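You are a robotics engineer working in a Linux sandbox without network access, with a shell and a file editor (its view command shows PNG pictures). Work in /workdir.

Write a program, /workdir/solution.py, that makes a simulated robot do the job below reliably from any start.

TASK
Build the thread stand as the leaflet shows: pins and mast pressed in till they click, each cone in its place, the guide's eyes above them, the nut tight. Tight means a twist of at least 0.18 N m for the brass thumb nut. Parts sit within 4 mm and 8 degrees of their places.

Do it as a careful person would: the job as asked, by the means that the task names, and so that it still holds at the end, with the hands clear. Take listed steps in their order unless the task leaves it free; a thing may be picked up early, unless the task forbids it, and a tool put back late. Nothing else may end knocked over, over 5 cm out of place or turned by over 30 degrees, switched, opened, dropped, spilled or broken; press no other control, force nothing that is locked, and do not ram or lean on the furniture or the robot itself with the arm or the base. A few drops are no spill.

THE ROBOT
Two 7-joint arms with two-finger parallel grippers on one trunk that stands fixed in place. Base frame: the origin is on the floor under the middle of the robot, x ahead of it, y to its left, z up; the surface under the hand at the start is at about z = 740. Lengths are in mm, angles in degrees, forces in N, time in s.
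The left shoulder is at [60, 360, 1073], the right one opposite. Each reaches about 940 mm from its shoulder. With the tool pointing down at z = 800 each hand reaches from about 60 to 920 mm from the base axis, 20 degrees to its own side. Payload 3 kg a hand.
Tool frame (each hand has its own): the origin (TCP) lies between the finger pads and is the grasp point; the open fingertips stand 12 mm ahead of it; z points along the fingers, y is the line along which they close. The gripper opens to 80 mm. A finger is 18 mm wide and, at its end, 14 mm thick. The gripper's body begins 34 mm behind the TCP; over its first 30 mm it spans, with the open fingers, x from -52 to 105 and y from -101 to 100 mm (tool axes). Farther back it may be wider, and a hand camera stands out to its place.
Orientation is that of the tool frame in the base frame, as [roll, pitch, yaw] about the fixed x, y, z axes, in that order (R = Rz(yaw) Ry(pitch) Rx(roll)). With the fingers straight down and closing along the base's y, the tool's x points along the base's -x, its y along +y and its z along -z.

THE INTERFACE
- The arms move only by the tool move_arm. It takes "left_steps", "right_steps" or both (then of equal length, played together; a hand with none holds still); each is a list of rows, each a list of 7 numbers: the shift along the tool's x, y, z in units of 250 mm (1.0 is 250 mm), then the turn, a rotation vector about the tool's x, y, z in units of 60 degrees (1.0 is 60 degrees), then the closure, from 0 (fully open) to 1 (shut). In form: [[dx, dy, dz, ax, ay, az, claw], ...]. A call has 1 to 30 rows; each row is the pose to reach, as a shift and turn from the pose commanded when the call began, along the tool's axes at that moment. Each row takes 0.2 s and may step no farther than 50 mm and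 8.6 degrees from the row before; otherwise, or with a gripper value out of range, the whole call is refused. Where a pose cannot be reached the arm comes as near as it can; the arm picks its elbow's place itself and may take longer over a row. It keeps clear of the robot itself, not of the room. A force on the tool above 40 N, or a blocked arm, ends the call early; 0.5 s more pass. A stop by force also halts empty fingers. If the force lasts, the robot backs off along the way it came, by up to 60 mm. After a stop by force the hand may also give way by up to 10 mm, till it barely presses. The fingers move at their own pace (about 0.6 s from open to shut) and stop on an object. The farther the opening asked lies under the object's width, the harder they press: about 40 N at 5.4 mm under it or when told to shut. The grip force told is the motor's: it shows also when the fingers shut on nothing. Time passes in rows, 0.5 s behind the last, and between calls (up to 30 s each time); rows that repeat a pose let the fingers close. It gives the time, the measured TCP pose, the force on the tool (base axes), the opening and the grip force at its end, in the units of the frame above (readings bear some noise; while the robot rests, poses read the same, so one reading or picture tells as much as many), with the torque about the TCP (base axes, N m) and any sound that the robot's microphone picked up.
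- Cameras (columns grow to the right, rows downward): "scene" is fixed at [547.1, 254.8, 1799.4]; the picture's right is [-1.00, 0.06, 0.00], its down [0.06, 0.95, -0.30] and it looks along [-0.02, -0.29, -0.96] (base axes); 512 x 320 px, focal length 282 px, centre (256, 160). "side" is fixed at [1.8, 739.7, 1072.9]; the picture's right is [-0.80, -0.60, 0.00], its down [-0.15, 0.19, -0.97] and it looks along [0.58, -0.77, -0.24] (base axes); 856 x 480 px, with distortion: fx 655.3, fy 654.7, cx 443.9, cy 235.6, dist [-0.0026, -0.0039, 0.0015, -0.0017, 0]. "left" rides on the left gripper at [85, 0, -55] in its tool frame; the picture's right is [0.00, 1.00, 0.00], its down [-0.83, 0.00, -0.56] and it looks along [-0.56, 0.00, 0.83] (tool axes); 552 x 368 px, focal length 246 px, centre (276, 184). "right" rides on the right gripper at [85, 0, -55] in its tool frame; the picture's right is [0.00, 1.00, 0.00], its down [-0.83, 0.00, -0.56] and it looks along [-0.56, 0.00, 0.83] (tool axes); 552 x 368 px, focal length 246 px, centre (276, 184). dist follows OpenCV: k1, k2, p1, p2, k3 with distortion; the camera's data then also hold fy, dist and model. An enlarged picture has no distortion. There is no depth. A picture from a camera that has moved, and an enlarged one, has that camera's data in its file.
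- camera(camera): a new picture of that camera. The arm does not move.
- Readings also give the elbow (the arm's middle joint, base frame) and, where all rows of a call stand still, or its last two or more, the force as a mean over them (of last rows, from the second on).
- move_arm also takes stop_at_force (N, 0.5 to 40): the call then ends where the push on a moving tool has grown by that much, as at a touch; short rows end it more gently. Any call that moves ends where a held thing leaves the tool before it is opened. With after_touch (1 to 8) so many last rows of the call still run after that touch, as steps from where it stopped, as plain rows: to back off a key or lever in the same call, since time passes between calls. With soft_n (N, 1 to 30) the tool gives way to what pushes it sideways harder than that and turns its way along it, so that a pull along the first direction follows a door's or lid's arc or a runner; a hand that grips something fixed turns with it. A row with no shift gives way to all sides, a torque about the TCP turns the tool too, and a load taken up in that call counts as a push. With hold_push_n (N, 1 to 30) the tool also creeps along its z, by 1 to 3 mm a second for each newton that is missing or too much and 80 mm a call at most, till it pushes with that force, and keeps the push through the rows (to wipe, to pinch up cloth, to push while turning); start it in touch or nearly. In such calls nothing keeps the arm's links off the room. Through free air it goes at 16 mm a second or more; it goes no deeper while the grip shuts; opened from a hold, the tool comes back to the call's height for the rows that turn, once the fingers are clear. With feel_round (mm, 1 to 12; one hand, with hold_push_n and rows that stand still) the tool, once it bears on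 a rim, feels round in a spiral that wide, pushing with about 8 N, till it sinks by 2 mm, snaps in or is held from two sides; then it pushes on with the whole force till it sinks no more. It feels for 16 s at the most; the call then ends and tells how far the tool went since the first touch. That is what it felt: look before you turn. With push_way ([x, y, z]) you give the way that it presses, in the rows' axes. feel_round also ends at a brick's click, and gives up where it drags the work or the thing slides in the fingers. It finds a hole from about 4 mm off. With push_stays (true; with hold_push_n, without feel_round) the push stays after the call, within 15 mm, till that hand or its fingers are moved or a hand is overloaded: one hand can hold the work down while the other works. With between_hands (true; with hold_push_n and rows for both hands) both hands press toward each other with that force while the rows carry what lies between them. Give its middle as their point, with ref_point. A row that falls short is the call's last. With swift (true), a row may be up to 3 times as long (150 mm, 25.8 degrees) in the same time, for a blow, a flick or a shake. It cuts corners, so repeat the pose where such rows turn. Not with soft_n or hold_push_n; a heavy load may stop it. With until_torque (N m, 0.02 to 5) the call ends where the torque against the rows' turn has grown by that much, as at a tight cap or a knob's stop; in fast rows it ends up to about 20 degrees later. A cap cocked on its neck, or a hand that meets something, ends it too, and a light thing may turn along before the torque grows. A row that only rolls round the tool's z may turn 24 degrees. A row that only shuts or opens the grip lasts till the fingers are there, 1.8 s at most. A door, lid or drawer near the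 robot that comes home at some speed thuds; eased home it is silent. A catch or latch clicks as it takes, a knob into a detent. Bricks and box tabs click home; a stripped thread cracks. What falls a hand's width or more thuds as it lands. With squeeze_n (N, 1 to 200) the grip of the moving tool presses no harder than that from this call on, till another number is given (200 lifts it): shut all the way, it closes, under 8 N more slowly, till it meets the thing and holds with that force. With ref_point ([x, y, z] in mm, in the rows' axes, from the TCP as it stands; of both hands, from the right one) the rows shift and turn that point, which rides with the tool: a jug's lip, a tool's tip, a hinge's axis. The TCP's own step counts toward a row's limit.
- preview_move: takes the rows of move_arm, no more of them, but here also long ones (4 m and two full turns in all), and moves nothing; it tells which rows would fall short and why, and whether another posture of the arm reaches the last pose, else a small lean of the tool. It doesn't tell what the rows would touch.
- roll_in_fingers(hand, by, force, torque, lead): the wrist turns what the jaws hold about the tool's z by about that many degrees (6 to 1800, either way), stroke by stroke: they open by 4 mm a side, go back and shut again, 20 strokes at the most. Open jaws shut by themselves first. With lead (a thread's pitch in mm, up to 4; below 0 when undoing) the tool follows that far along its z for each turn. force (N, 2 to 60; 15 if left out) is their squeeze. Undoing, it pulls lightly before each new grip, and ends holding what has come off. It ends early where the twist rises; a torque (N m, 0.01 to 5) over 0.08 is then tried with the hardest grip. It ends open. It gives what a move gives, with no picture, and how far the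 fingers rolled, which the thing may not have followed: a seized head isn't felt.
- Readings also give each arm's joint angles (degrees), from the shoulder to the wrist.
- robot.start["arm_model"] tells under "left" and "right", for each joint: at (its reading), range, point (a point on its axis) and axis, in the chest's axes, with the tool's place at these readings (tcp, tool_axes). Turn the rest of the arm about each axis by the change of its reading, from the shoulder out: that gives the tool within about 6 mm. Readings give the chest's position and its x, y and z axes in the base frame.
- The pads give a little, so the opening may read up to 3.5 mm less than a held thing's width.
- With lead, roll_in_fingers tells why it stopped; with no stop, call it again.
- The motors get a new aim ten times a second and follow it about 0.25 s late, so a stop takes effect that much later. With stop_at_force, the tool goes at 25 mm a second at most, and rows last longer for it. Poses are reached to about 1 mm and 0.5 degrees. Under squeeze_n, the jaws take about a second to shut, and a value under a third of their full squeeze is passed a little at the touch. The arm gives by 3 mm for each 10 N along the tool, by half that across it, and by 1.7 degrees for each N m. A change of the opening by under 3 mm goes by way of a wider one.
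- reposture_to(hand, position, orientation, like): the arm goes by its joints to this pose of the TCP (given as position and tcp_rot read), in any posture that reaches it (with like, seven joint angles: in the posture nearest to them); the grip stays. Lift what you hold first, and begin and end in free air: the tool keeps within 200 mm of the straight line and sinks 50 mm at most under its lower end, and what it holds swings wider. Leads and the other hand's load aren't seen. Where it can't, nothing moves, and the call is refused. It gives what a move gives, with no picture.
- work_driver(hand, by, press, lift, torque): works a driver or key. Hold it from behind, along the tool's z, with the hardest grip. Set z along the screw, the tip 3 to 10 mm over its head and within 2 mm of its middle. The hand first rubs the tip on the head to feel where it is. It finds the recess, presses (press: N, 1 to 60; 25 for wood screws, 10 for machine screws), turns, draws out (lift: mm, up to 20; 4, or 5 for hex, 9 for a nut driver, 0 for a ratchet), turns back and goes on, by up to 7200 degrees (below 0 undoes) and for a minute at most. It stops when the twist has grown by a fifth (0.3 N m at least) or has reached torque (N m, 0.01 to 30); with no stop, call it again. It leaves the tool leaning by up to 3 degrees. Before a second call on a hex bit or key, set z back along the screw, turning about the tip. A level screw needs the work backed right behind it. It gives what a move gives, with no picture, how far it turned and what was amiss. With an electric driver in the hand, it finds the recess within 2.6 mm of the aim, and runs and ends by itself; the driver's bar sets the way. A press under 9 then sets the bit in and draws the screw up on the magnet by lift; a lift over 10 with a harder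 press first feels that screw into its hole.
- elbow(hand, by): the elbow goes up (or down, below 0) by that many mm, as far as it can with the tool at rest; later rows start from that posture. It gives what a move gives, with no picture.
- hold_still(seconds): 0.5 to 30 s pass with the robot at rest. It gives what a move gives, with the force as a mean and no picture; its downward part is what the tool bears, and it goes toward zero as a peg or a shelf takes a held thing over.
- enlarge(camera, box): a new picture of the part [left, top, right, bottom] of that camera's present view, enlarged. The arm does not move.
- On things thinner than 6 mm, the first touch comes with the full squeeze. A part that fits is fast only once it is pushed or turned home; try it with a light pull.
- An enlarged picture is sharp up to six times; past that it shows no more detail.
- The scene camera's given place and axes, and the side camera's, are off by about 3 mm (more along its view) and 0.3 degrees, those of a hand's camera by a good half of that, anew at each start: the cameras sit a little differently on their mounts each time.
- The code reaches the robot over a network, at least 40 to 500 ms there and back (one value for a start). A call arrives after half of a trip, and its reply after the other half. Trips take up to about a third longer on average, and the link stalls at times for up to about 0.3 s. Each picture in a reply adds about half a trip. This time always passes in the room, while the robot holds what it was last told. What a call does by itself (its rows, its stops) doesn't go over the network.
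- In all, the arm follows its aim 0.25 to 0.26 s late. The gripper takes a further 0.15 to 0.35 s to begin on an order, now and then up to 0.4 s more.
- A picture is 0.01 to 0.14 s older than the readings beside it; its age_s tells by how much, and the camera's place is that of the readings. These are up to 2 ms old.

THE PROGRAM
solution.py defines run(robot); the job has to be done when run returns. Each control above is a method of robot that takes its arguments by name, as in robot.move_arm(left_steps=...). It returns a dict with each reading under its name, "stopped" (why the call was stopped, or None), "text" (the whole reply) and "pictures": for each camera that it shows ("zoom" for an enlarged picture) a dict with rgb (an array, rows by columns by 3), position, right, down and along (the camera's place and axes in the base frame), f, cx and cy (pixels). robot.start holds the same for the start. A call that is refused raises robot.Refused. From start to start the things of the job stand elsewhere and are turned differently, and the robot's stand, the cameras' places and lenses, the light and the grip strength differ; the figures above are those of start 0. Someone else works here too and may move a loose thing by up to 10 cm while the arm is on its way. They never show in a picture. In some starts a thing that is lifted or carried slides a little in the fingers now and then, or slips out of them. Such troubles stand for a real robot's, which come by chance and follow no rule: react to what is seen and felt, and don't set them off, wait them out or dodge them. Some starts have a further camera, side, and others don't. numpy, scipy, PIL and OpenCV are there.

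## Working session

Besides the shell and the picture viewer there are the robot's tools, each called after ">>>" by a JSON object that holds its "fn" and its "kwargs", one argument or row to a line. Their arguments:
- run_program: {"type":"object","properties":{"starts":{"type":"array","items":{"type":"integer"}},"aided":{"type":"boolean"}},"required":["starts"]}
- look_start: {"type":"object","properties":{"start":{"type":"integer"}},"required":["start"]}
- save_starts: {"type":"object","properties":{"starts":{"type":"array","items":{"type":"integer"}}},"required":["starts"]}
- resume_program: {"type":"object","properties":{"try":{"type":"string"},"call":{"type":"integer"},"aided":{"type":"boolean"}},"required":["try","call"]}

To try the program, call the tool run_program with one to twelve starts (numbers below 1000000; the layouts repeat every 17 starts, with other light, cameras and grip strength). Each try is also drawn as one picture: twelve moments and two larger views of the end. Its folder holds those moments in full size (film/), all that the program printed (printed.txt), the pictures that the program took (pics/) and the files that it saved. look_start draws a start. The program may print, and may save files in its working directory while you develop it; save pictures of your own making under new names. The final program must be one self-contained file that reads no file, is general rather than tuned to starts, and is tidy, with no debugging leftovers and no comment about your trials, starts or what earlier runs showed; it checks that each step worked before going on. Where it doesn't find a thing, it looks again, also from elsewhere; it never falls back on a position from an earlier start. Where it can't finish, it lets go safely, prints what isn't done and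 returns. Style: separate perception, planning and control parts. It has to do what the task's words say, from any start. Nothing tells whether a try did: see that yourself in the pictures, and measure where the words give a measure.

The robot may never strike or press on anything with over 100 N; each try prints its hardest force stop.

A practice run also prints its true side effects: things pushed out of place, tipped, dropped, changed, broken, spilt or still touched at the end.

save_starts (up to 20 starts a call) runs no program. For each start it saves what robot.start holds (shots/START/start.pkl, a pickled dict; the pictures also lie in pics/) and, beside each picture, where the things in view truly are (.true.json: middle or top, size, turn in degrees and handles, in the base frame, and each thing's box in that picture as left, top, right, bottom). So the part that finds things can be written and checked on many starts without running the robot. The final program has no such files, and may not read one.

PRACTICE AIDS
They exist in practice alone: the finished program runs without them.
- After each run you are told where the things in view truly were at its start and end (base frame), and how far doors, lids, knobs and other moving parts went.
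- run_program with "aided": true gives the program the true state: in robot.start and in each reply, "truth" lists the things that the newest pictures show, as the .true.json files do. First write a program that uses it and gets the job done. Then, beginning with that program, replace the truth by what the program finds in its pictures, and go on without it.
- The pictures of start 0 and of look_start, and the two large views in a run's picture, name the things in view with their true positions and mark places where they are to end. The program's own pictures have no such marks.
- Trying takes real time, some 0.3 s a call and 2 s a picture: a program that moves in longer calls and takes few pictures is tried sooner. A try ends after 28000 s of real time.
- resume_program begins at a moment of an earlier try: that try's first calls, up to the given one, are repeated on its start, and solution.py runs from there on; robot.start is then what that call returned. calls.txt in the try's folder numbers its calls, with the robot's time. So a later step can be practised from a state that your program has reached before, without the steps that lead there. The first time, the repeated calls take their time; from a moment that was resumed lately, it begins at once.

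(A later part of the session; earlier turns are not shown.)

```bash
cd /workdir && cat src/45_closeups.py src/75_crew.py src/80_finder.py
```

```text
# ======================================================================================
# Perception: close looks at things whose place is nearly known
# ======================================================================================


@dataclass
class Estimate:
    thing: Thing
    T: np.ndarray
    belief: np.ndarray      # information matrix of a shift and a turn about the shape's middle
    others: tuple = ()      # further poses that it may have
    rating: float = 0.0     # of the view that bears it out best
    seen: float = 0.0


def loosened(belief, shift_sigma, turn_sigma=0.05):
    return np.linalg.inv(np.linalg.inv(belief) + np.linalg.inv(prior(shift_sigma, turn_sigma)))


def resting_estimate(thing, reach=5.0):
    flat = thing.kind.is_level(thing.T)
    return Estimate(thing, thing.T, prior([reach, reach, 0.6 if flat else 1], [0.3, 0.3, reach / 2] if flat else 3))


def post_estimate(thing):
    """A pin or the mast stands in its hole, where it may lean a little."""
    lean = np.degrees(2.5 / (2 * thing.shape.middle[2]))
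    upright = aligned(thing.T, Z)
    others = [upright] + [upright @ turn(apply(turn(Z, angle), X), 1.3 * lean) for angle in range(0, 360, 60)]
    return Estimate(thing, thing.T, prior(0.9, [lean, lean, 1], lever=thing.T[:3, 3] - thing.middle), others)


def held_estimate(thing, tool, held):
    """A part in the fingers may have slid along them or turned between them."""
    swings = np.degrees([-7, 0, 7] / np.float64(max(thing.shape.radius, 20)))
    others = [tool @ shift(x, 0, z) @ turn(Y, a) @ held for x in (-8, 0, 8) for z in (-8, 0, 8) for a in swings]
    belief = prior([4, 0.5, 4], [1.5, 5, 1.5], tool, tool[:3, 3] - apply(tool @ held, thing.shape.middle))
    return Estimate(thing, tool @ held, belief, others)


def seated_estimate(thing, depth):
    """A part that was let go may have been caught above its seat."""
    return Estimate(thing, thing.T, prior([2, 2, 3], 3), [raised(thing.T, height) for height in np.arange(6, depth + 6, 6)])


def fit_view(estimate, view):
    kind, belief = estimate.thing.kind, loosened(estimate.belief, view.doubt)
    fit = best_fit(kind, [estimate.T], [view], 4, belief)
    if estimate.others and fit.seen > 0.05 and fit.score < 0.62:
        other = best_fit(kind, estimate.others, [view], 4 if len(estimate.others) > 7 else 2, belief)
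        if other.rating > 1.1 * fit.rating + 0.02:
            return other
    return fit


def measure(estimates, views, scene):
    """The estimates, improved by the views.

    Each view may be shifted as a whole, as far as it is in doubt, so that it counts mainly for
    how the things lie to each other.
    """
    fits = [[fit_view(e, view.behind(scene.blockers(but=[e.thing]))) for view in views] for e in estimates]
    first, size = 6 * len(estimates), 6 * len(estimates) + 3 * len(views)
    known = np.diag(np.r_[np.zeros(first), np.repeat([view.doubt ** -2 for view in views], 3)])
    terms = []
    for i, estimate in enumerate(estimates):
        known[6 * i:6 * i + 6, 6 * i:6 * i + 6] = estimate.belief
        for k, fit in enumerate(fits[i]):
            A = np.eye(6, size, 6 * i) + np.vstack([np.eye(3, size, first + 3 * k), np.zeros((3, size))])
            terms.append((A, 0.3 * fit.firmness * np.clip(5 * fit.rating - 0.8, 0, 1), difference(fit.T, estimate.T, estimate.thing.shape)))
    weights = np.ones(len(terms))
    for _ in range(4):
        spread = np.linalg.inv(known + sum(w * A.T @ H @ A for w, (A, H, _) in zip(weights, terms)))
        steps = spread @ sum(w * A.T @ H @ d for w, (A, H, d) in zip(weights, terms))
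        weights = [1 / (1 + (d - A @ steps) @ H @ (d - A @ steps) / 20) for A, H, d in terms]
    return [Estimate(e.thing, nudged(e.T, steps[i:i + 6], apply(e.T, e.thing.shape.middle)), loosened(np.linalg.inv(spread[i:i + 6, i:i + 6]), 0.4),
                     rating=max(fit.rating for fit in own), seen=max(fit.seen for fit in own))
            for i, e, own in zip(range(0, first, 6), estimates, fits)]


# ======================================================================================
# Control: both hands, going about the table and looking at it
# ======================================================================================

WIDE_BOX = (92, 0, 460, 245.33)     # the part of a hand camera's picture that the fingers leave free

# Where the camera looks, from the mat's middle with y toward the hand's own side; its heading, slant and distance.
OVERVIEW = [((-37, 50), 0, 2, 381), ((281, 50), 0, 26, 424), ((281, 245), 0, 26, 424), ((281, 440), 0, 26, 424),
            ((-37, 440), 0, 2, 381), ((-37, 245), 0, 2, 381), ((204, 366), 80, 45, 440), ((-35, 125), -90, 14, 310),
            ((15, 106), -165, 9, 335)]
SECOND_OVERVIEW = [((x, y), 0, slant, 400) for x, slant, ys in ((-80, 2, (340, 140, -60)), (260, 22, (-60, 140, 340))) for y in ys]


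class Crew:
    def __init__(self, robot):
        self.body = Body(robot)
        self.hands = [Hand(self.body, "left"), Hand(self.body, "right")]
        self.scene = None

    def set_scene(self, mat):
        self.scene = Scene(mat)
        for hand in self.hands:
            hand.arm.elbow_limit = mat[1, 3] - ZONE[1] + 200

    def other(self, hand):
        return self.hands[hand is self.hands[0]]

    def room_for(self, hand, with_other=True):
        more = [self.other(hand).cloud] if with_other else []
        return Room.of(self.scene, but=[hand.load.thing] if hand.load else [], more=more)

    def route(self, hand, goal):
        opening = hand.opening if hand.load else max(hand.opening, hand.asked_opening)
        return route(hand.arm, hand.joints, hand.T, goal, self.room_for(hand), opening, hand.load)

    def parking(self, hand):
        return parking(hand.side, self.scene.floor)

    def in_way(self, hand, goal):
        """Whether the other arm is near where this one is to go, and to go down from there."""
        poses = [raised(goal, -depth) for depth in (0, 55, 110)]
        room = Room(self.scene.floor, [self.other(hand).cloud])
        postures = hand.arm.follow(hand.arm.solve([goal])[0][0], poses)
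        return min(room.to_hand(poses, FULL_OPENING).min(), room.to_links(hand.arm, postures).min()) < 30

    def travel(self, hand, goal, may_ask=True):
        """Goes to the goal through free air; the other hand makes way if it has to."""
        other = self.other(hand)
        may_ask = may_ask and not other.load and gap(other.T, self.parking(other))[0] > 30
        way = Route() if may_ask and self.in_way(hand, goal) else self.route(hand, goal)
        if may_ask and (way.clearance < 20 or max(T[2, 3] for T in way.poses) > max(hand.T[2, 3], goal[2, 3], 1000) + 80):
            if self.route(other, self.parking(other)).clearance < 12:
                self.park(hand)
            self.park(other)
            way = self.route(hand, goal)
        if way.clearance < 5:
            raise NoWay(f"the {hand.name} hand finds no free way")
        stop = hand.cruise(way)
        if not stop and not self.arrived(hand, goal):
            stop = hand.move(goal, rest=1, stop_at_force=15)
        if stop or not self.arrived(hand, goal):
            raise Trouble(f"the {hand.name} hand did not get through ({stop})")

    @staticmethod
    def arrived(hand, goal):
        distance, angle = gap(hand.T, goal)
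        return distance < 6 and angle < 3

    def park(self, hand):
        goal = self.parking(hand)
        if not self.arrived(hand, goal):
            self.travel(hand, goal, may_ask=False)
        easy = hand.arm.solve([goal])[0][0]
        if np.abs(hand.joints - easy).max() > 45 and not hand.load:
            hand.take_posture(goal, easy)

    def frame(self, hand, points, doubt=0.25):
        """A view of these points from where the hand is."""
        return View(hand.picture(hand.box_for(points)), hand.calibration, hand.in_own_view + self.other(hand).blockers, doubt)

    def tour(self, hand, looks):
        """Wide pictures, one for each look that the hand can reach: a target, an azimuth, a slant and a distance."""
        pictures = []
        for look in looks:
            goal = station(hand.arm, self.room_for(hand, with_other=False), *look)
            if goal is not None:
                with contextlib.suppress(NoWay):
                    self.travel(hand, goal)
                    pictures.append(hand.picture(WIDE_BOX))
        return pictures

    def overview(self, hand, looks=OVERVIEW):
        """Pictures of the hand's side of the table."""
        self.park(self.other(hand))
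        middle, side = self.scene.floor.mat[:3, 3], hand.side
        return self.tour(hand, [(middle + [x, side * y, 0], side * azimuth, *rest) for (x, y), azimuth, *rest in looks])

    def watch(self, hand, target, subjects, eyes, half, **options):
        """A view of the target that the free hand takes from a good place."""
        other = self.other(hand)
        blockers = self.scene.blockers() + other.blockers
        room = Room.of(self.scene, more=[other.cloud + height * Z for height in (-100, -50, 0, 50)])
        for goal in viewpoints(hand.arm, hand.T, target, subjects, blockers, room, eyes, **options)[:4]:
            if not self.arrived(hand, goal):
                way = self.route(hand, goal)
                if way.clearance < 15 or hand.cruise(way) or gap(hand.T, goal)[0] > 40:
                    continue
            return self.frame(hand, around(target, half), doubt=1.2)
        return None

    def nearest_first(self, place):
        return sorted(self.hands, key=lambda hand: -hand.side * place[1])

    def look_closely(self, thing):
        """Enlarged views of a thing, from two sides."""
        views = []
        for hand in self.nearest_first(thing.middle):
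            for _ in range(2 - len(views)):
                eyes = [view.eye for view in views]
                views += filter(None, [self.watch(hand, thing.middle, [thing], eyes, thing.shape.radius + 15, slants=(15, 30))])
        return views

    def look_over(self, place):
        """Wide views of the floor round a place, from three sides."""
        views = []
        for hand in self.nearest_first(place):
            if len(views) < 2:
                views += [View(picture, hand.calibration) for picture in self.tour(hand, [(place, azimuth, 18, 370) for azimuth in (-70, 0, 70)])]
        return views


# ======================================================================================
# Control: finding the things, at the start and whenever one is not where it was
# ======================================================================================

STOCK = {"leaflet": 1, "base": 1, "block": 1, "red cone": 1, "yellow cone": 1, "blue cone": 1, "mast": 1,
         "guide": 1, "disc": 3, "insert": 3, "nut": 1, "pin": 3}


class Finder:
    def __init__(self, crew):
        self.crew = crew

    @property
    def scene(self):
        return self.crew.scene

    def begin(self):
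        """Finds the mat, calibrates the hand cameras on it and finds all things."""
        crew, pictures = self.crew, self.crew.body.robot.start["pictures"]
        mat = find_mat([View(pictures[name]) for name in ("scene", "left", "right") if name in pictures])
        if mat is None:
            raise Trouble("the mat is not to be seen")
        crew.set_scene(mat)
        for hand in crew.hands:
            hand.move(at_height(hand.T, max(hand.T[2, 3], 1080)))
        pictures = {hand: crew.overview(hand) for hand in crew.hands}
        views = [View(picture) for hand in crew.hands for picture in pictures[hand]]
        mat = fit_edges(MAT, mat, views, 25, prior([30, 30, 0.1], [0.01, 0.01, 4]), finest=2.5).T
        for hand in crew.hands:
            hand.calibration = calibrate(pictures[hand], mat)
        views = [View(picture, hand.calibration) for hand in crew.hands for picture in pictures[hand]]
        crew.set_scene(fit_edges(MAT, mat, views, 4, prior([5, 5, 0.01], [0.01, 0.01, 1]), finest=1.5).T)
        self.take_stock(views, fallen=False)
        self.scene.find_clutter(views)
        if self.missing():
            self.search_everywhere()

    def lack(self, name):
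        return STOCK[name] - len(self.scene.all(name))

    def missing(self):
        return any(self.lack(name) > 0 for name in STOCK)

    def take_stock(self, views, near=None, fallen=True):
        """Adds to the scene what it lacks and the views show, anywhere or near a place."""
        scene = self.scene
        if self.lack("leaflet") > 0 and (T := find_leaflet(scene.floor, views)) is not None:
            scene.add(Thing(KINDS["leaflet"], T))
        for name in STOCK:
            kind = KINDS[name]
            if name == "pin" and self.lack(name) > 0:
                scene.find_in_block(views)
            if name == "leaflet" or self.lack(name) <= 0:
                continue
            for thing in scene.candidates(kind, views, scene.floor.places(4.0 * kind.grain, near, 300), self.lack(name), fallen):
                plain = thing.rating > SURE and not (fallen and kind.falls)
                if plain or self.examine(thing):
                    scene.add(thing)
                if self.lack(name) == 0:
                    break

    def examine(self, thing):
        """Whether close views from two sides bear the thing out. They improve its pose."""
        scene, kind = self.scene, thing.kind
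        views = [view.behind(scene.blockers(but=[thing])) for view in self.crew.look_closely(thing)]
        if not views:
            return thing.rating > SURE
        fit = max((refined(kind, thing.T, scene.floor, views, level, 7 * kind.grain) for level in {kind.is_level(thing.T), False}),
                  key=lambda fit: fit.rating)
        if fit.rating > 1.2 * LIKELY and scene.without([thing]).can_hold(kind, fit.T):
            thing.T, thing.rating = fit.T, fit.rating
            return True
        scene.phantoms.append(thing)
        return fit.seen < 0.25 and thing.rating > SURE

    def search_everywhere(self, views=()):
        """Each hand looks over the table anew, from places between its first ones and beyond the middle."""
        crew = self.crew
        more = [View(picture, hand.calibration) for hand in crew.hands for picture in crew.overview(hand, SECOND_OVERVIEW)]
        self.take_stock([*views, *more])
        if self.missing():
            self.scene.phantoms.clear()

    def review(self, thing):
        """Looks round a thing's last place and finds anew whatever is not where it was."""
        crew, scene = self.crew, self.scene
        place = np.r_[thing.middle[:2], scene.floor.mat[2, 3]]
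        views = crew.look_over(place)
        if not scene.confirms(scene.base, views) or thing is scene.base:
            scene.find_base(views)
        for other in [other for other in scene.things if other.kind.name != "leaflet" and not other.built_in]:
            if not (self.still_there(thing, views) if other is thing else scene.confirms(other, views)):
                scene.things.remove(other)
        self.take_stock(views, place)
        if self.missing():
            self.search_everywhere(views)

    def still_there(self, thing, views):
        """Whether a thing that gave trouble is where it was. One that keeps giving trouble is looked for afresh."""
        thing.reviews += 1
        if thing.reviews > 2:
            self.scene.phantoms.append(thing)
        return thing.reviews <= 2 and self.scene.confirms(thing, views, SURE) and (not thing.kind.falls or self.examine(thing))
```

```bash
cd /workdir && cat src/85_handling.py
```

```text
# ======================================================================================
# Control: taking a part and setting it in
# ======================================================================================


class Handling:
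    """One part's way, by a plan, from where it lies to another place on the mat."""

    def __init__(self, crew, plan):
        self.crew, self.scene, self.thing, self.plan = crew, crew.scene, plan.thing, plan
        self.hand, self.helper = plan.hand, crew.other(plan.hand)
        self.opening = plan.opening
        self.touched = False
        self.taken_at = None

    def carry_out(self):
        self.thing.detours += 1
        self.pick()
        self.set_down(self.plan.goal)

    def reach(self):
        """Takes the fingers to the part, looking at it on the way."""
        hand, thing, grasp = self.hand, self.thing, self.plan.grasp
        thing.T = self.plan.part
        hand.asked_opening = self.opening
        self.crew.travel(hand, raised(thing.T @ grasp.T, HOVER))
        self.look_at_part()
        goal = thing.T @ grasp.T
        room = self.crew.room_for(hand, with_other=False)
        goal = raised(goal, max(0.8 - room.to_floor(fingers(round(self.opening)), [goal])[0], 0))
        hand.settle(raised(goal, HOVER - 10), 1.5)
        self.touched = True
        if hand.feel_to(raised(goal, 2), 8) > 3.5:
            raise Trouble(f"the fingers met something at the {thing.kind.name}")
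        hand.settle(goal, 1.0)

    def pick(self):
        hand, thing, grasp = self.hand, self.thing, self.plan.grasp
        self.reach()
        hand.shut()
        if not -5 < hand.opening - grasp.width < 3:
            hand.open_to(self.opening)
            raise Trouble(f"the fingers did not get hold of the {thing.kind.name}")
        self.take_hold()
        self.taken_at = hand.T
        if self.plan.way_out.any():
            hand.feel_to(shift(*self.plan.way_out) @ hand.T, 3, 8)
        if hand.feel_to(raised(hand.T, 15), 5, 12) > 6:
            raise Trouble(f"the {thing.kind.name} does not come free")
        hand.move(raised(hand.T, HOVER - 15), 15)

    def look_at_part(self):
        thing = self.thing
        view = self.crew.frame(self.hand, around(thing.middle, min(thing.shape.radius + 20, 120)))
        found, = measure([resting_estimate(thing)], [view], self.scene)
        if found.rating >= LIKELY:
            thing.T = found.T
        elif found.seen > 0.2 and not thing.reviews:
            raise Moved(thing)
        if thing.shape is PIN and thing.T[2, 2] < 0.9:
            T, plainness = pin_ends(thing.T, [view.behind(self.scene.blockers(but=[thing]))])
            if plainness > 0.5 and T[:3, 2] @ thing.T[:3, 2] < 0:
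                thing.T = T
                raise Moved(thing)

    def take_hold(self):
        """Enters the part as the hand's load; the fingers have drawn it to their middle and squared it."""
        hand, grasp = self.hand, self.plan.grasp
        x, _, z = (inverse(hand.T) @ self.thing.T @ grasp.T)[:3, 3]
        hand.load = Load(self.thing, shift(x, 0, z) @ inverse(grasp.T), grasp.width)

    def set_down(self, goal):
        hand = self.hand
        self.crew.travel(hand, raised(goal @ inverse(hand.load.held), 35))
        self.measure_load(self.thing.middle, [])
        tool = goal @ inverse(hand.load.held)
        hand.settle(raised(tool, 20), 1.5)
        hand.feel_to(raised(tool, -3), 3, 3)
        self.let_go()
        self.thing.T = settled(self.thing, self.scene.floor)

    def put_back(self):
        """Returns the part to where it was taken from."""
        tool = shift(*self.plan.way_out) @ self.taken_at
        self.crew.travel(self.hand, raised(tool, 110 if self.thing.shape is PIN else HOVER))
        self.hand.move(raised(tool, 40), 12, stop_at_force=8)
        self.hand.settle(raised(tool, 35))
        self.hand.feel_to(tool, 3, 4)
        self.let_go()

    def let_go(self):
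        self.hand.open_to(self.opening - 3)
        self.hand.feel_to(self.retreat(), 10, 12)

    def retreat(self):
        """A pose at which the open fingers are clear of the part."""
        tool = self.hand.T
        if self.thing.shape is MAST and self.thing.T[2, 2] > 0.9:
            return tool @ shift(0, 0, -45)
        top = apply(self.thing.T, self.thing.shape.points)[:, 2].max()
        return raised(tool, max(top + 40 - tool[2, 3], 45))

    def measure_load(self, target, hosts):
        """Looks at the held part from two sides and updates its pose in the fingers. Gives the hosts' estimates, improved."""
        crew, hand, thing = self.crew, self.hand, self.thing
        half = 55 if thing.shape in (CONE, DISC, GUIDE) else 40
        eye = (hand.T @ CAMERA)[:3, 3]
        own = in_picture(hand.T, target) and sight(eye, target, [thing], self.scene.blockers() + hand.in_own_view) > 0.2
        views = [crew.frame(hand, np.vstack([apply(thing.T, thing.shape.points), around(target, 25)]))] if own else []
        while len(views) < 2:
            view = crew.watch(self.helper, target, [thing] + [host.thing for host in hosts], [v.eye for v in views], half)
            if view is None:
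                break
            views.append(view)
        if not views:
            raise Trouble(f"the {thing.kind.name} cannot be seen in the fingers")
        part, *hosts = measure([held_estimate(thing, hand.T, hand.load.held), *hosts], views, self.scene)
        hand.load.held, thing.T = inverse(hand.T) @ part.T, part.T
        return hosts


class Pushing(Handling):
    """A push that makes room for the fingers round a part."""

    def carry_out(self):
        hand, way = self.hand, self.plan.way_out
        self.reach()
        hand.feel_to(shift(*way) @ hand.T, 6, 8)
        hand.move(shift(*-4 * unit(way)) @ hand.T)
        self.thing.T = shift(*way) @ self.thing.T
        raise Moved(self.thing)


class Fitting(Handling):
    """A part's way to its seat in the stand."""

    secured = True      # whether the part is fast once it is in its seat

    def __init__(self, crew, plan):
        super().__init__(crew, plan)
        self.seat = plan.seat
        self.spin = inverse(self.scene.base.T @ self.seat.T) @ plan.goal

    def carry_out(self):
        self.pick()
        try:
            self.insert()
        except Slipped as slip:
            if norm((self.thing.T - self.end)[:2, 3]) > 20:
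                raise
            print(f"{slip} over its seat")
            self.let_go()
        self.verify()
        self.thing.built_in = True

    @property
    def end(self):
        """The part's pose at its seat; on a post it follows the post's lean."""
        end, host = self.scene.base.T @ self.seat.T @ self.spin, self.seat.host
        if host is self.scene.base:
            return end
        along = (end[2, 3] - host.T[2, 3]) / host.T[2, 2]
        return pose(end[:3, :3], apply(host.T, [0, 0, along]))

    def above(self, height):
        """The tool's pose with the part that far above its seat."""
        lean = Z if self.seat.host is self.scene.base else self.seat.host.T[:3, 2]
        return shift(*(lean * min(height, self.seat.depth) + Z * max(height - self.seat.depth, 0))) @ self.end @ inverse(self.hand.load.held)

    @property
    def height(self):
        return self.thing.T[2, 3] - self.end[2, 3]

    @property
    def mouth(self):
        """Where the part first meets its host."""
        return apply(self.above(self.seat.depth) @ self.hand.load.held, np.zeros(3))

    def insert(self):
        """Sets the part in, in up to three goes, and lets go of it."""
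        for _ in range(3):
            self.line_up()
            if self.seat_part():
                self.secured = True
                self.let_go()
                return
            self.hand.move(self.above(self.seat.depth + 16), 8, stop_at_force=12)
        raise Trouble(f"the {self.thing.kind.name} does not go in")

    def peek(self):
        """A tool pose close over the seat from which the hand's own camera sees the mouth past the part, if there is one."""
        hand, over = self.hand, self.above(self.seat.depth + 16)
        room, mouth = self.crew.room_for(hand, with_other=False), self.mouth
        ways = [apply(turn(Z, angle), [aside, 0, up]) for aside, up in ((0, 0), (0, 15), (0, 30), (25, 10), (45, 10), (35, 35))
                for angle in range(0, 360, 45 if aside else 360)]
        for T in (shift(*way) @ over for way in ways):
            part = T @ hand.load.held
            blockers = self.scene.blockers(but=[self.thing]) + [(part, self.thing.shape), (T, fingers(round(hand.opening)))]
            eye = (T @ CAMERA)[:3, 3]
            if in_picture(T, mouth) and sight(eye, mouth, [self.seat.host], blockers, 8) > 0.75:
                if min(room.to_things(self.thing.shape, [part])[0], room.to_hand([T], hand.opening)[0]) > 11:
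                    return T
        return over

    def line_up(self):
        """Brings the part just over its seat's mouth, by sight."""
        hand, depth, host = self.hand, self.seat.depth, self.seat.host
        self.crew.travel(hand, self.peek())
        estimate = resting_estimate(host, 3) if host is self.scene.base else post_estimate(host)
        for _ in range(3):
            estimate, = self.measure_load(self.mouth, [estimate])
            self.enter_host(estimate)
            distance, angle = gap(hand.T, self.above(depth + 9))
            if distance < 3 and angle < 2:
                break
            hand.move(at_height(self.above(depth + 9), max(hand.T[2, 3], self.above(depth + 9)[2, 3])), 12)
            hand.settle(self.above(depth + 9), 1.5)
        hand.move(self.above(depth + 2.5), 4, rest=1)
        hand.settle(self.above(depth + 2.5))

    def enter_host(self, estimate):
        if estimate.rating < 0.8 * LIKELY and estimate.seen > 0.25:
            raise Moved(self.scene.base)
        if estimate.thing is self.scene.base:
            self.scene.move_base(estimate.T)
        else:
            estimate.thing.T = estimate.T

    def seat_part(self):
        slide = self.plan.slide
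        return self.go_in(slide if slide else -1.5, 6) and self.height < max(slide, self.seat.slide) + 3

    def go_in(self, height, force):
        """Lowers the part to that height above its seat, feeling for the mouth if it bears on the rim."""
        hand, depth = self.hand, self.seat.depth
        if self.height > depth - 8:
            hand.feel_to(self.above(max(depth - 9, height)), 2, 5)
        if self.height > depth - 4:
            hand.play([hand.T] * 3, hold_push_n=8, feel_round=4, push_way=(hand.T[:3, :3].T @ -Z).tolist())
        if self.height > depth - 4:
            return False
        hand.feel_to(self.above(height), 2.5 if depth < 30 else 6, force)
        return True

    def retreat(self):
        tool = super().retreat()
        if self.seat.host.shape is PIN:
            tool = at_height(tool, max(tool[2, 3], apply(self.seat.host.T, [0, 0, 100])[2] + 35))
        return tool

    def verify(self):
        """Looks whether the part sits in its seat, and takes it further down if it is caught above."""
        thing = self.thing
        for _ in range(3):
            found = self.look_at_seat()
            if found.rating < LIKELY and (found.seen > 0.15 or not self.secured):
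                raise Moved(thing)
            if self.secured and (found.rating < LIKELY or found.T[2, 3] - self.end[2, 3] < 3):
                return
            thing.T = raised(self.end, found.T[2, 3] - self.end[2, 3])
            self.take_further()
        raise Trouble(f"the {thing.kind.name} stays above its seat")

    def look_at_seat(self):
        """An estimate of the part that was let go: from where the hands are, or else from better places."""
        crew, thing = self.crew, self.thing
        thing.T, tall = self.end, thing.shape is MAST
        target = apply(thing.T, [0, 0, 255 if tall else thing.shape.middle[2]])
        half = 45 if tall else max(min(thing.shape.radius, 60), self.seat.depth * 0.7) + 15
        estimate = seated_estimate(thing, self.seat.depth)
        views = [crew.frame(hand, around(target, half), 1.2) for hand in crew.hands if in_picture(hand.T, target)]
        found = measure([estimate], views, self.scene)[0] if views else estimate
        if found.rating < SURE or found.T[2, 3] - thing.T[2, 3] > 2:
            views = []
            for hand in (self.helper, self.hand):
                views += filter(None, [crew.watch(hand, target, [thing], [view.eye for view in views], half)])
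            found = measure([estimate], views, self.scene)[0] if views else found
        return found

    def take_further(self):
        """Grips the part anew where it is caught, and seats it."""
        hand, tool = self.hand, self.thing.T @ self.plan.grasp.T
        tool = raised(tool, max(self.plan.slide - self.height, 0))
        self.crew.travel(hand, raised(tool, HOVER) if self.thing.shape is not MAST else tool @ shift(0, 0, -45))
        hand.feel_to(tool, 5)
        hand.shut()
        self.take_hold()
        self.secured |= self.seat_part()
        self.let_go()


class Pressing(Fitting):
    """The way of a part that is pressed in till it clicks."""

    secured = False

    def seat_part(self):
        hand, body = self.hand, self.crew.body
        body.sounds = ""
        if not self.go_in(-1.5, 12):
            return False
        for force in (16, 22, 30):
            if "snap" in body.sounds:
                return True
            hand.move(raised(hand.T, -2 - force / 5), 1.5, rest=1, stop_at_force=force)
        return "snap" in body.sounds or self.holds_fast()

    def holds_fast(self):
        hand = self.hand
        hand.move(raised(hand.T, 2), 1)
        return hand.feel_to(raised(hand.T, 7), 1.5, 5) > 2.5


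class Screwing(Fitting):
    """The nut's way onto the stud and down it."""

    secured = False
    SNUG = 0.2                          # N m, at which rolling ends
    TIGHT = (0.3, 0.26, 0.22, 0.19)     # N m; the nut gets the first of these that the fingers can put on it
    SWEEP = 33.0                        # degrees, more than from one of the nut's flats to the next

    def seat_part(self):
        hand = self.hand
        hand.feel_to(self.above(self.seat.depth - 8), 1.5, 4)
        hand.load, self.thing.T = None, self.end
        for count in range(7):
            if (self.roll() or count >= 3) and any(self.twist(torque) for torque in self.TIGHT):
                return True
        raise Trouble("the nut does not get tight")

    def roll(self):
        """Runs the nut down for a while. Gives whether it has become snug."""
        hand = self.hand
        reply = self.crew.body.call("roll_in_fingers", hand=hand.name, by=1800, force=15, torque=self.SNUG, lead=1)
        floor = self.end[2, 3] + FINGERTIP + 2.5
        if hand.T[2, 3] < floor - 1:
            hand.asked_opening = self.opening
            hand.move(at_height(hand.T, floor), 2)
        return "torque" in str(reply["stopped"])

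    def twist(self, torque):
        """Turns the nut on slowly, with the hardest grip. Gives whether the twist rose to that torque."""
        hand = self.hand
        hand.asked_opening = self.opening
        if hand.arm.roll_sign * (hand.joints[6] - (hand.arm.low[6] + hand.arm.high[6]) / 2) > 0:
            hand.move(hand.T @ turn(Z, -self.SWEEP))
        hand.shut()
        if abs(hand.opening - self.plan.grasp.width) > 4:
            hand.open_to(self.opening)
            raise Moved(self.thing)
        stop = hand.play([hand.T @ turn(Z, angle) for angle in np.linspace(1, self.SWEEP, 30)], until_torque=torque)
        hand.open_to(self.opening)
        return "torque" in str(stop)
```

```bash
cd /workdir && cat src/90_job.py src/70_hand.py; cat dev/refind.py dev/debug.py dev/inject.py
```

```text
# ======================================================================================
# The job, in the leaflet's order
# ======================================================================================


@dataclass(eq=False)
class Step:
    title: str
    kind: str
    seat: tuple         # x, y, z in the base's frame
    depth: float
    slide: float
    host: str           # the title of the step whose part this one goes onto
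    way: type = Fitting
    thing: Thing = None


def leaflet_steps():
    """The leaflet's steps in groups; within a group the order is free."""
    sides = list(zip(("left", "middle", "right"), BOSSES, ("red", "yellow", "blue")))
    return [
        [Step(f"{side} pin", "pin", (*boss, 18), 12, 0, "", Pressing) for side, boss, _ in sides],
        [Step(f"{side} disc", "disc", (*boss, 30), 88, 24, f"{side} pin") for side, boss, _ in sides],
        [Step(f"{side} insert", "insert", (*boss, 38), 80, 24, f"{side} pin") for side, boss, _ in sides],
        [Step(f"{colour} cone", f"{colour} cone", (*boss, 38), 80, 18, f"{side} pin") for side, boss, colour in sides],
        [Step("mast", "mast", (*SOCKET, 18), 26, 0, "", Pressing)],
        [Step("guide", "guide", (*SOCKET, 278), 22, 0, "mast")],
        [Step("nut", "nut", (*SOCKET, 288), 12, 0, "mast", Screwing)]]


class Job:
    PATIENCE = 7        # troubles that a group of steps may have, besides two for each step

    def __init__(self, robot):
        self.crew = Crew(robot)
        self.finder = Finder(self.crew)
        self.groups = leaflet_steps()
        self.handling = None

    @property
    def scene(self):
        return self.crew.scene

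    def undone(self, steps=None):
        return [step for step in (steps or sum(self.groups, [])) if step.thing is None]

    def seat(self, step):
        hosts = [s.thing for group in self.groups for s in group if s.title == step.host]
        return Seat(shift(*step.seat), step.depth, step.slide, hosts[0] if hosts else self.scene.base, step.way is Screwing)

    def build(self):
        for group in self.groups:
            troubles, failed = 0, []
            while self.undone(group):
                steps = self.undone(group)
                try:
                    self.advance(steps[troubles % len(steps)], failed)
                except Trouble as trouble:
                    troubles += 1
                    if troubles > self.PATIENCE + 2 * len(group):
                        raise
                    print(f"{trouble}; trying again")
                    if self.handling and not isinstance(trouble, (Moved, Slipped)):
                        failed.append(self.handling.plan)
                    self.recover(trouble)

    def advance(self, step, failed):
        """Does the step, or sets a part down where it makes the step easier."""
        crew, scene = self.crew, self.scene
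        self.handling = None
        if not scene.loose(step.kind) or not scene.all("base"):
            self.finder.search_everywhere()
            raise Trouble(f"the {step.kind} had to be looked for")
        things = sorted(scene.loose(step.kind), key=lambda t: (t.T[2, 2] < 0.999, norm(t.middle - scene.base.middle)))
        plan = plan_step(crew.hands, scene, things, self.seat(step), failed)
        if plan is None:
            self.finder.review(things[0])
            raise Trouble(f"there is no way to take the {step.kind}")
        self.handling = (step.way if plan.seat else Pushing if plan.goal is None else Handling)(crew, plan)
        self.handling.carry_out()
        if plan.seat:
            step.thing = plan.thing
            print(f"{step.title}: done")

    def recover(self, trouble):
        """Frees the hand and finds what is no longer where it was."""
        handling = self.handling
        doubtful = [trouble.thing] if isinstance(trouble, Moved) else []
        if handling and handling.touched:
            doubtful += [handling.thing] if handling.thing not in doubtful else []
            self.free(handling)
        for thing in doubtful:
            with contextlib.suppress(Trouble):
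                self.finder.review(thing)

    @staticmethod
    def free(handling):
        """Takes the hand up and away; what it holds goes back to where it was taken from."""
        hand = handling.hand
        for _ in range(3):
            try:
                hand.feel_to(raised(hand.T, 40), 8, 15)
                if hand.load:
                    handling.put_back()
                return hand.open_to(handling.opening)
            except Trouble as trouble:
                print(trouble)

    def finish(self):
        """Lets go of what is held and takes the hands away."""
        if self.handling and self.handling.hand.load:
            self.free(self.handling)
        for hand in self.crew.hands:
            with contextlib.suppress(Trouble):
                self.crew.park(hand)


def run(robot):
    job = Job(robot)
    try:
        job.finder.begin()
        job.build()
    except Trouble as trouble:
        print(f"Giving up: {trouble}")
    if job.scene:
        job.finish()
    if job.undone():
        print("Not done:", ", ".join(step.title for step in job.undone()))
    else:
        print("The thread stand is built.")


# ======================================================================================
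# Control: the hands
# ======================================================================================


class Trouble(Exception):
    """A step did not work. The job looks again and tries anew."""


class NoWay(Trouble):
    """There is no free way to a pose; the arm has not moved."""


class Slipped(Trouble):
    """A part has left the fingers."""


class Moved(Trouble):
    """A thing is not where it was."""

    def __init__(self, thing):
        super().__init__(f"the {thing.kind.name} is not where it was")
        self.thing = thing


class Body:
    """The robot and its latest readings."""

    def __init__(self, robot):
        self.robot, self.readings = robot, dict(robot.start)
        self.sounds = ""

    def call(self, control, **arguments):
        try:
            reply = getattr(self.robot, control)(**arguments)
        except self.robot.Refused as refusal:
            raise Trouble(f"{control} was refused: {refusal}") from refusal
        self.readings.update(reply)
        self.sounds += str(reply.get("heard") or "")
        return reply


class Hand:
    def __init__(self, body, name):
        self.body, self.name = body, name
        self.side = 1 if name == "left" else -1
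        start = body.robot.start
        self.arm = Arm(start["arm_model"][name], pose(np.array(start["chest axes"]).T, start["chest position"]))
        self.calibration = Calibration()
        self.asked_opening = FULL_OPENING
        self.load = None

    def reading(self, key):
        return np.array(self.body.readings[f"{self.name}_{key}"], float)

    @property
    def T(self):
        rotation = Rotation.from_euler("xyz", self.reading("tcp_rot"), degrees=True).as_matrix()
        return self.calibration.frame @ pose(rotation, self.reading("position"))

    @property
    def joints(self):
        return self.reading("joint angles")

    @property
    def opening(self):
        return float(self.reading("opening"))

    @property
    def cloud(self):
        return arm_cloud(self.arm, self.joints, self.T, self.opening)

    @property
    def in_own_view(self):
        return [(self.T, fingers(round(self.opening)))]

    @property
    def blockers(self):
        return [(self.T, PALM)] + self.in_own_view

    def rows(self, poses):
        back, claw = inverse(self.T), 1 - self.asked_opening / FULL_OPENING
        return [np.r_[(back @ T)[:3, 3] / 250, turn_vector(back @ T) / 60, claw].tolist() for T in poses]

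    def play(self, poses, **options):
        """Moves through the poses, with a row or more for each. Gives the reason for a stop, if there was one."""
        poses, stop = list(poses), None
        while poses and not stop:
            poses = [T for A, B in zip([self.T] + poses, poses) for T in line(A, B, 47)]
            count = len(poses) if len(poses) <= 30 else 24
            stop = self.body.call("move_arm", **{f"{self.name}_steps": self.rows(poses[:count])}, **options)["stopped"]
            poses = poses[count:]
            self.check_load()
        return stop

    def cruise(self, route):
        """Goes along a route. Where rows would let the elbow or the wrist stray from it, the arm goes by its joints."""
        poses, postures, stop = route.poses, route.postures, None
        while poses and not stop:
            free = self.arm.follow(self.joints, poses, steered=False)
            drift = self.arm.elbows(free) - self.arm.elbows(postures)
            astray = (np.linalg.norm(drift, axis=1) > np.where(drift[:, 1] < 0, 28, 50)) | (np.abs(free - postures).max(1) > 25)
            count = int(np.r_[astray, True].argmax())
            if count > 1 or count == len(poses):
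                stop = self.play(poses[:count] + poses[count - 1:count])
            if count < len(poses) and not stop:
                stop = self.take_posture(poses[count], postures[count])
            poses, postures = poses[count + 1:], postures[count + 1:]
        return stop

    def take_posture(self, T, posture):
        T = inverse(self.calibration.frame) @ T
        angles = Rotation.from_matrix(T[:3, :3]).as_euler("xyz", degrees=True)
        reply = self.body.call("reposture_to", hand=self.name, position=T[:3, 3].tolist(), orientation=angles.tolist(), like=posture.tolist())
        self.check_load()
        return reply["stopped"]

    def check_load(self):
        if self.load:
            self.load.thing.T = self.T @ self.load.held
            if self.opening < 0.7 * self.load.width - 2:
                name, self.load = self.load.thing.kind.name, None
                raise Slipped(f"the {name} slipped out of the fingers")

    def move(self, goal, pace=35.0, rest=0, **options):
        return self.play(line(self.T, goal, pace) + [goal] * rest, **options)

    def feel_to(self, goal, pace=5.0, force=6.0):
        """Moves slowly and stops at a touch. Gives how far short of the goal a touch has stopped it."""
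        for _ in range(2):
            before = self.reading("force")
            if not self.move(goal, pace, stop_at_force=force):
                return 0.0
            if norm(self.reading("force") - before) > 2:
                break
        return gap(self.T, goal)[0]

    def settle(self, goal, within=0.7):
        """Corrects what the arm has missed of a pose."""
        for _ in range(3):
            distance, angle = gap(self.T, goal)
            if distance < within and angle < 0.7:
                return
            self.move(between(self.T, goal, 1.0 if distance > 2 else 0.7), 8, rest=1)

    def open_to(self, opening):
        self.load, self.asked_opening = None, min(opening, FULL_OPENING)
        self.play([self.T])

    def shut(self):
        self.asked_opening = 0.0
        self.play([self.T])

    def picture(self, box):
        return self.body.call("enlarge", camera=self.name, box=[float(b) for b in box])["pictures"]["zoom"]

    def box_for(self, points):
        """The part of this hand's picture that shows the points."""
        size = np.array([552.0, 368.0])
        q = apply(inverse(self.T @ CAMERA), points)
        u = np.clip(size / 2 + 246 * q[:, :2] / np.maximum(q[:, 2:], 20), 0, size)
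        reach = np.clip(0.56 * (np.ptp(u, axis=0) / size).max(), 1 / 12, 0.499) * size
        middle = np.clip((u.min(0) + u.max(0)) / 2, reach, size - reach)
        return [*(middle - reach), *(middle + reach)]
"""refind.py RUN STOCK [-p]: redo take_stock on a stock pickle"""
import sys; sys.path.insert(0,'/workdir/dev')
from lib import *
from types import SimpleNamespace as NS
cv2.setNumThreads(1)
run,stock=sys.argv[1:3]
d=load(f'/workdir/runs/{run}/stock{stock}'); V=[unpack(p) for p in d['views']]
sc=Scene(d['mat']); sc.things=[Thing(KINDS[n],T) for n,T in d['known']]; sc.base.built_in=True; sc.move_base(sc.base.T); old=list(sc.things)
near=next((a for a in d['args'] if np.ndim(a)),None)
_s=search
def search(kind,tilt,floor,places,views,count):
    t=time.time(); f=_s(kind,tilt,floor,places,views,count)
    if '-v' in sys.argv: print(kind.name,tilt,f'{time.time()-t:.1f}s',[(round(float(x.rating),2),*apply(x.T,kind.shape.middle).round().astype(int).tolist(),int(sc.can_hold(kind,x.T))) for x in sorted(f,key=lambda x:-x.rating)[:3]])
    return f
import lib; lib.search=search
t0=time.time(); Finder.examine=lambda s,t:print('  examine',t.kind.name,round(t.rating,2),t.middle.round(),round(angle_between(t.T[:3,2],Z)),f'{time.time()-t0:.0f}s') or any(norm(t.middle-o['centre'])<12 for o in d['truth']); Finder(NS(scene=sc)).take_stock(V,near)
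new=[t for t in sc.things if t not in old]
for t in new:
    print('FOUND',t.kind.name,round(t.rating,2),t.middle,'axis',t.T[:3,2],f'{time.time()-t0:.0f}s')
    if t.shape is PIN: print([(round(float(pin_ends(t.T,[v])[0][:3,2]@t.T[:3,2])),round(pin_ends(t.T,[v])[1],1)) for v in V])
print([ (o['name'],o['centre'],o['tilt']) for o in d.get('truth',[]) if any(NAME.get(n,'#') in o['name'] for n in STOCK if sum(k==n for k,_ in d['known'])<STOCK[n])])
if '-p' in sys.argv: show([draw(v,[(t.shape,t.T) for t in new],1) for v in V[:6]],3)


# ---- development hooks ----
import pickle, time, traceback, os, sys
cv2.setNumThreads(1)
_log = open('log.txt', 'w'); _S = dict(calls=0, n=0, job=None, cpu=time.process_time())
def L(*a):
    _log.write(' '.join(str(np.round(x, 2) if isinstance(x, (np.ndarray, float)) else x) for x in a) + '\n'); _log.flush()
_print = print
def print(*a):
    L('PRINT', *a)
    if not str(a[0]).endswith(': done'): _print(*a)
_call = Body.call
def _traced(self, control, **k):
    r = _call(self, control, **k); _S['calls'] += 1
    if control == 'enlarge': _S['truth'] = (_S.get('truth', []) + [r.get('truth') or []])[-15:]
    if control != 'enlarge':
        h = 'left' if 'left_steps' in k or k.get('hand') == 'left' else 'right'
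        opts = {a: b for a, b in k.items() if 'steps' not in a and a not in ('push_way', 'like', 'position', 'orientation', 'hand')}
        extra = [l for l in r['text'].split('\n') if not l.startswith(('left_', 'right_', 'chest', 'time', 'truth', 'left joints', 'right joints', 'stopped', 'stops so far'))]
        L(f"  c{_S['calls']} t{r['time']:.0f}", h[0], control[:4], len(k.get(h + '_steps', [])), opts or '', r[h + '_position'], 'F', r[h + '_force'], 'op', r[h + '_opening'], f"g{r[h + '_finger_force']:.0f}", 'ey', round(r[h + '_elbow'][1]), r['stopped'] or '', ' | '.join(extra)[:200])
    return r
Body.call = _traced
def _draw(im, view, shape, T):
    e = EdgeSearch(shape, T, view, 6, T[:3, 3])
    if e.count:
        for u, w in zip(view.project(e.points), e.support(max(1.2, .5 * view.scale(T[:3, 3])))):
            cv2.circle(im, (int((u[0] - .5) * 16), int((u[1] - .5) * 16)), 14, (0, 255, 255) if w > 0.35 else (255, 0, 0), -1, cv2.LINE_AA, 4)
def _truth(kind, T, back=1):
    key = {'base': 'stand base', 'red cone': 'red', 'yellow cone': 'yellow', 'blue cone': 'blue'}.get(kind.name, kind.name)
    c = apply(T, kind.shape.middle); t = [o for o in sum(_S.get('truth', [])[-back:], []) if key in o['name']]
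    if not t: return ''
    o = min(t, key=lambda o: norm(c - o['centre'])); return f"ERR {np.round(c - o['centre'], 1)} tilt {o['tilt']}"
_measure = measure
def measure(estimates, views, scene):
    out = _measure(estimates, views, scene); _S['n'] += 1; who = sys._getframe(1).f_code.co_name[-4:]
    tag = f"f{_S['n']:03d}"; os.makedirs('fits', exist_ok=True); rows = []
    for e0, e in zip(estimates, out):
        kind = e.thing.kind; d = difference(e.T, e0.T, kind.shape); sd = np.sqrt(np.diag(np.linalg.inv(e.belief)))[:3]
        L(tag, who, kind.name, f'r {e.rating:.2f} seen {e.seen:.2f} at', e.T[:3, 3], 'd', d[:3], np.degrees(d[3:]).round(1), 'sd', sd.round(1), f'tilt {angle_between(e.T[:3, 2], Z):.1f}', _truth(kind, e.T))
    ims = []
    for v in views:
        im = (255 * (v.rgb / 255.) ** .7).astype(np.uint8)
        for e in out: _draw(im, v.behind(scene.blockers(but=[e.thing])), e.thing.shape, e.T)
        ims.append(im[::-1, ::-1])
    cv2.imwrite(f'fits/{tag}_{who}_{out[0].thing.kind.name.replace(" ", "")}.jpg', np.hstack(ims)[..., ::-1])
    pickle.dump(dict(things=[(t.kind.name, t.T) for t in scene.things], est=[(scene.things.index(e.thing), e.T, e.belief, e.others) for e in estimates], out=[e.T for e in out],
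                     mat=scene.floor.mat, views=[_pack(v) for v in views]), open(f'fits/{tag}.pkl', 'wb'))
    return out
def _shape_name(s):
    return next((k.name for k in KINDS.values() if k.shape is s), 'palm' if s is PALM else 2 * abs(s.solids[0].high[1]) if hasattr(s.solids[0], 'high') else None)
def _pack(v):
    return dict(png=cv2.imencode('.png', v.rgb)[1], camera=v.camera, told=v.told, f=v.f, centre=v.centre, level=v.level, doubt=v.doubt, blockers=[(T, _shape_name(s)) for T, s in v.blockers])
_plan = plan_step
def plan_step(*a):
    t0 = time.process_time(); p = _plan(*a)
    L('PLAN', None if p is None else f"{p.thing.kind.name} {p.thing.middle.round()} {'seat' if p.seat else 'push' if p.goal is None else 'detour'} {p.hand.name} cost {p.cost:.2f} pitch {p.grasp.pitch} h {p.grasp.T[2,3]:.0f} op {p.opening:.0f} slide {p.slide} out {p.way_out.round()} pick y {heading((p.part@p.grasp.T)[:3,1]):.0f}", '' if p is None or p.goal is None else f"place z {(p.goal@p.grasp.T)[:3,2].round(2)}", f'{time.process_time()-t0:.0f}s')
    return p
_stock = Finder.take_stock
def _stock2(self, views, *a, **k):
    t0 = time.process_time(); L('STOCK', len(views), a, [n for n in STOCK if self.lack(n) > 0]); old = list(self.scene.things); seen = sum(_S.get('truth', [])[-len(views):], []); _stock(self, views, *a, **k); _S['n'] += 1
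    pickle.dump(dict(views=[_pack(v) for v in views], mat=self.scene.floor.mat, args=a, truth=list({(o['name'], *np.round(o['centre'], -1)): o for o in seen}.values()), known=[(t.kind.name, t.T) for t in old]), open(f"stock{_S['n']:03d}.pkl", 'wb'))
    for t in self.scene.things:
        if t not in old: L('FOUND', t.kind.name, f'{t.rating:.2f}', t.middle, f'tilt {angle_between(t.T[:3, 2], Z):.0f} head {heading(t.T[:3, 0]):.1f}', _truth(t.kind, t.T, 15), f'{time.process_time() - t0:.0f}s')
Finder.take_stock = _stock2
_exam = Finder.examine
def _exam2(self, thing):
    r0, m0 = thing.rating, thing.middle; look = self.crew.look_closely; kept = []
    self.crew.look_closely = lambda t: kept.extend(look(t)) or kept
    try: ok = _exam(self, thing)
    finally: del self.crew.look_closely
    _S['n'] += 1; os.makedirs('fits', exist_ok=True); tag = f"f{_S['n']:03d}"; ims = []
    L(tag, 'EXAM', thing.kind.name, ok, len(kept), f'r {r0:.2f}->{thing.rating:.2f}', m0.round(), '->', thing.middle.round(1), f'tilt {angle_between(thing.T[:3, 2], Z):.0f}', _truth(thing.kind, thing.T, 2))
    for v in kept:
        im = (255 * (v.rgb / 255.) ** .7).astype(np.uint8); _draw(im, v.behind(self.scene.blockers(but=[thing])), thing.shape, thing.T); ims.append(im[::-1, ::-1])
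    if ims: cv2.imwrite(f'fits/{tag}_exam.jpg', np.hstack(ims)[..., ::-1])
    pickle.dump(dict(things=[(t.kind.name, t.T) for t in self.scene.things if t is not thing], thing=(thing.kind.name, thing.T), mat=self.scene.floor.mat, views=[_pack(v) for v in kept]), open(f'fits/{tag}.pkl', 'wb'))
    return ok
Finder.examine = _exam2
_adv = Job.advance
def _advance(self, step, failed):
    sc = self.scene
    L('STEP', step.title, 'call', _S['calls'], 'cpu', round(time.process_time() - _S['cpu']))
    pickle.dump(dict(calls=_S['calls'], mat=sc.floor.mat, clutter=sc.clutter, things=[(t.kind.name, t.T, t.rating, t.built_in) for t in sc.things],
                     done={s.title: sc.things.index(s.thing) for g in self.groups for s in g if s.thing},
                     hands=[(vars(h.calibration), h.asked_opening) for h in self.crew.hands], time=self.crew.body.readings['time'], arms=[vars(h.arm) for h in self.crew.hands]), open(f"state{_S['calls']:04d}.pkl", 'wb'))
    return _adv(self, step, failed)
Job.advance = _advance
_init = Job.__init__
def _init2(self, robot):
    _init(self, robot); _S['job'] = self
    if robot.start['time'] > 1:
        s = pickle.load(open(RESUME, 'rb'))
        for h, a in zip(self.crew.hands, s.get('arms', [])): h.arm.__dict__.update(a)
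Job.__init__ = _init2
_begin = Finder.begin
def _begin2(self):
    job = _S['job']
    if job.crew.body.readings['time'] < 1: return _begin(self)
    s = pickle.load(open(RESUME, 'rb')); _S['calls'] = s['calls']; job.crew.set_scene(s['mat']); sc = job.scene; sc.clutter = s['clutter']
    sc.things = [Thing(KINDS[n], T, r, b) for n, T, r, b in s['things']]
    for g in job.groups:
        for st in g:
            if st.title in s['done']: st.thing = sc.things[s['done'][st.title]]
    sc.move_base(sc.base.T)
    for h, (c, o) in zip(job.crew.hands, s['hands']): h.calibration, h.asked_opening = Calibration(**c), o
    if 'AFTER' in globals(): AFTER(job)
Finder.begin = _begin2
_run = run
def run(robot):
    try: _run(robot)
    except Exception: L(traceback.format_exc()); _print(traceback.format_exc()[-600:])
    L('END cpu', round(time.process_time() - _S['cpu']))


# ---- practice only: let go of parts on the way, to exercise the recovery ----
_rng = np.random.default_rng(int(os.getcwd().split('start')[-1].split('_')[0] or 0)); _dropped = set()
_chosen = {t for g in leaflet_steps() for t in ([s.title for s in _rng.permutation(g)][:2 if g[0].kind == 'pin' else 1]) if len(g) > 1 or _rng.random() < .8}
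_cruise = Hand.cruise
def _cruise2(self, route):
    job = _S['job']; title = _S.get('title')
    if not (self.load and isinstance(job.handling, Fitting) and title in _chosen - _dropped): return _cruise(self, route)
    _dropped.add(title); P = np.array([T[:3, 3] for T in route.poses]); n = len(P)
    s = np.cumsum(np.r_[0, np.linalg.norm(np.diff(P, axis=0), axis=1)]); k = int(np.searchsorted(s, _rng.uniform(0, min(s[-1], 330)))) + 1
    stop = _cruise(self, Route(route.clearance, route.poses[:k], route.postures[:k]))
    L('DROP', title, k, n, self.load.thing.middle); name = self.load.thing.kind.name
    self.load, self.asked_opening = None, min(self.opening + 7, 80)
    self.play(line(self.T, route.poses[min(k, n - 1)], 10)); job.PATIENCE += 1
    raise Slipped(f"(practice) let go of the {name}")
Hand.cruise = _cruise2
_adv3 = Job.advance
def _advance3(self, step, failed):
    _S['title'] = step.title; return _adv3(self, step, failed)
Job.advance = _advance3
_build = Job.build
def _build2(self):
    groups = self.groups
    for group in groups:
        done = {s.title for g in groups for s in g if s.thing} | {''}
        part = [s for s in group if s.host in done]; self.PATIENCE = 5 - len(part)
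        class Only(list):
            def __iter__(me): return iter([part]) if sys._getframe(1).f_code.co_name == 'build' else list.__iter__(me)
        self.groups = Only(groups)
        try: _build(self)
        except Trouble as t:
            print('SKIPPING:', t)
            if self.handling and self.handling.hand.load: self.free(self.handling)
        self.groups = groups
Job.build = _build2
```

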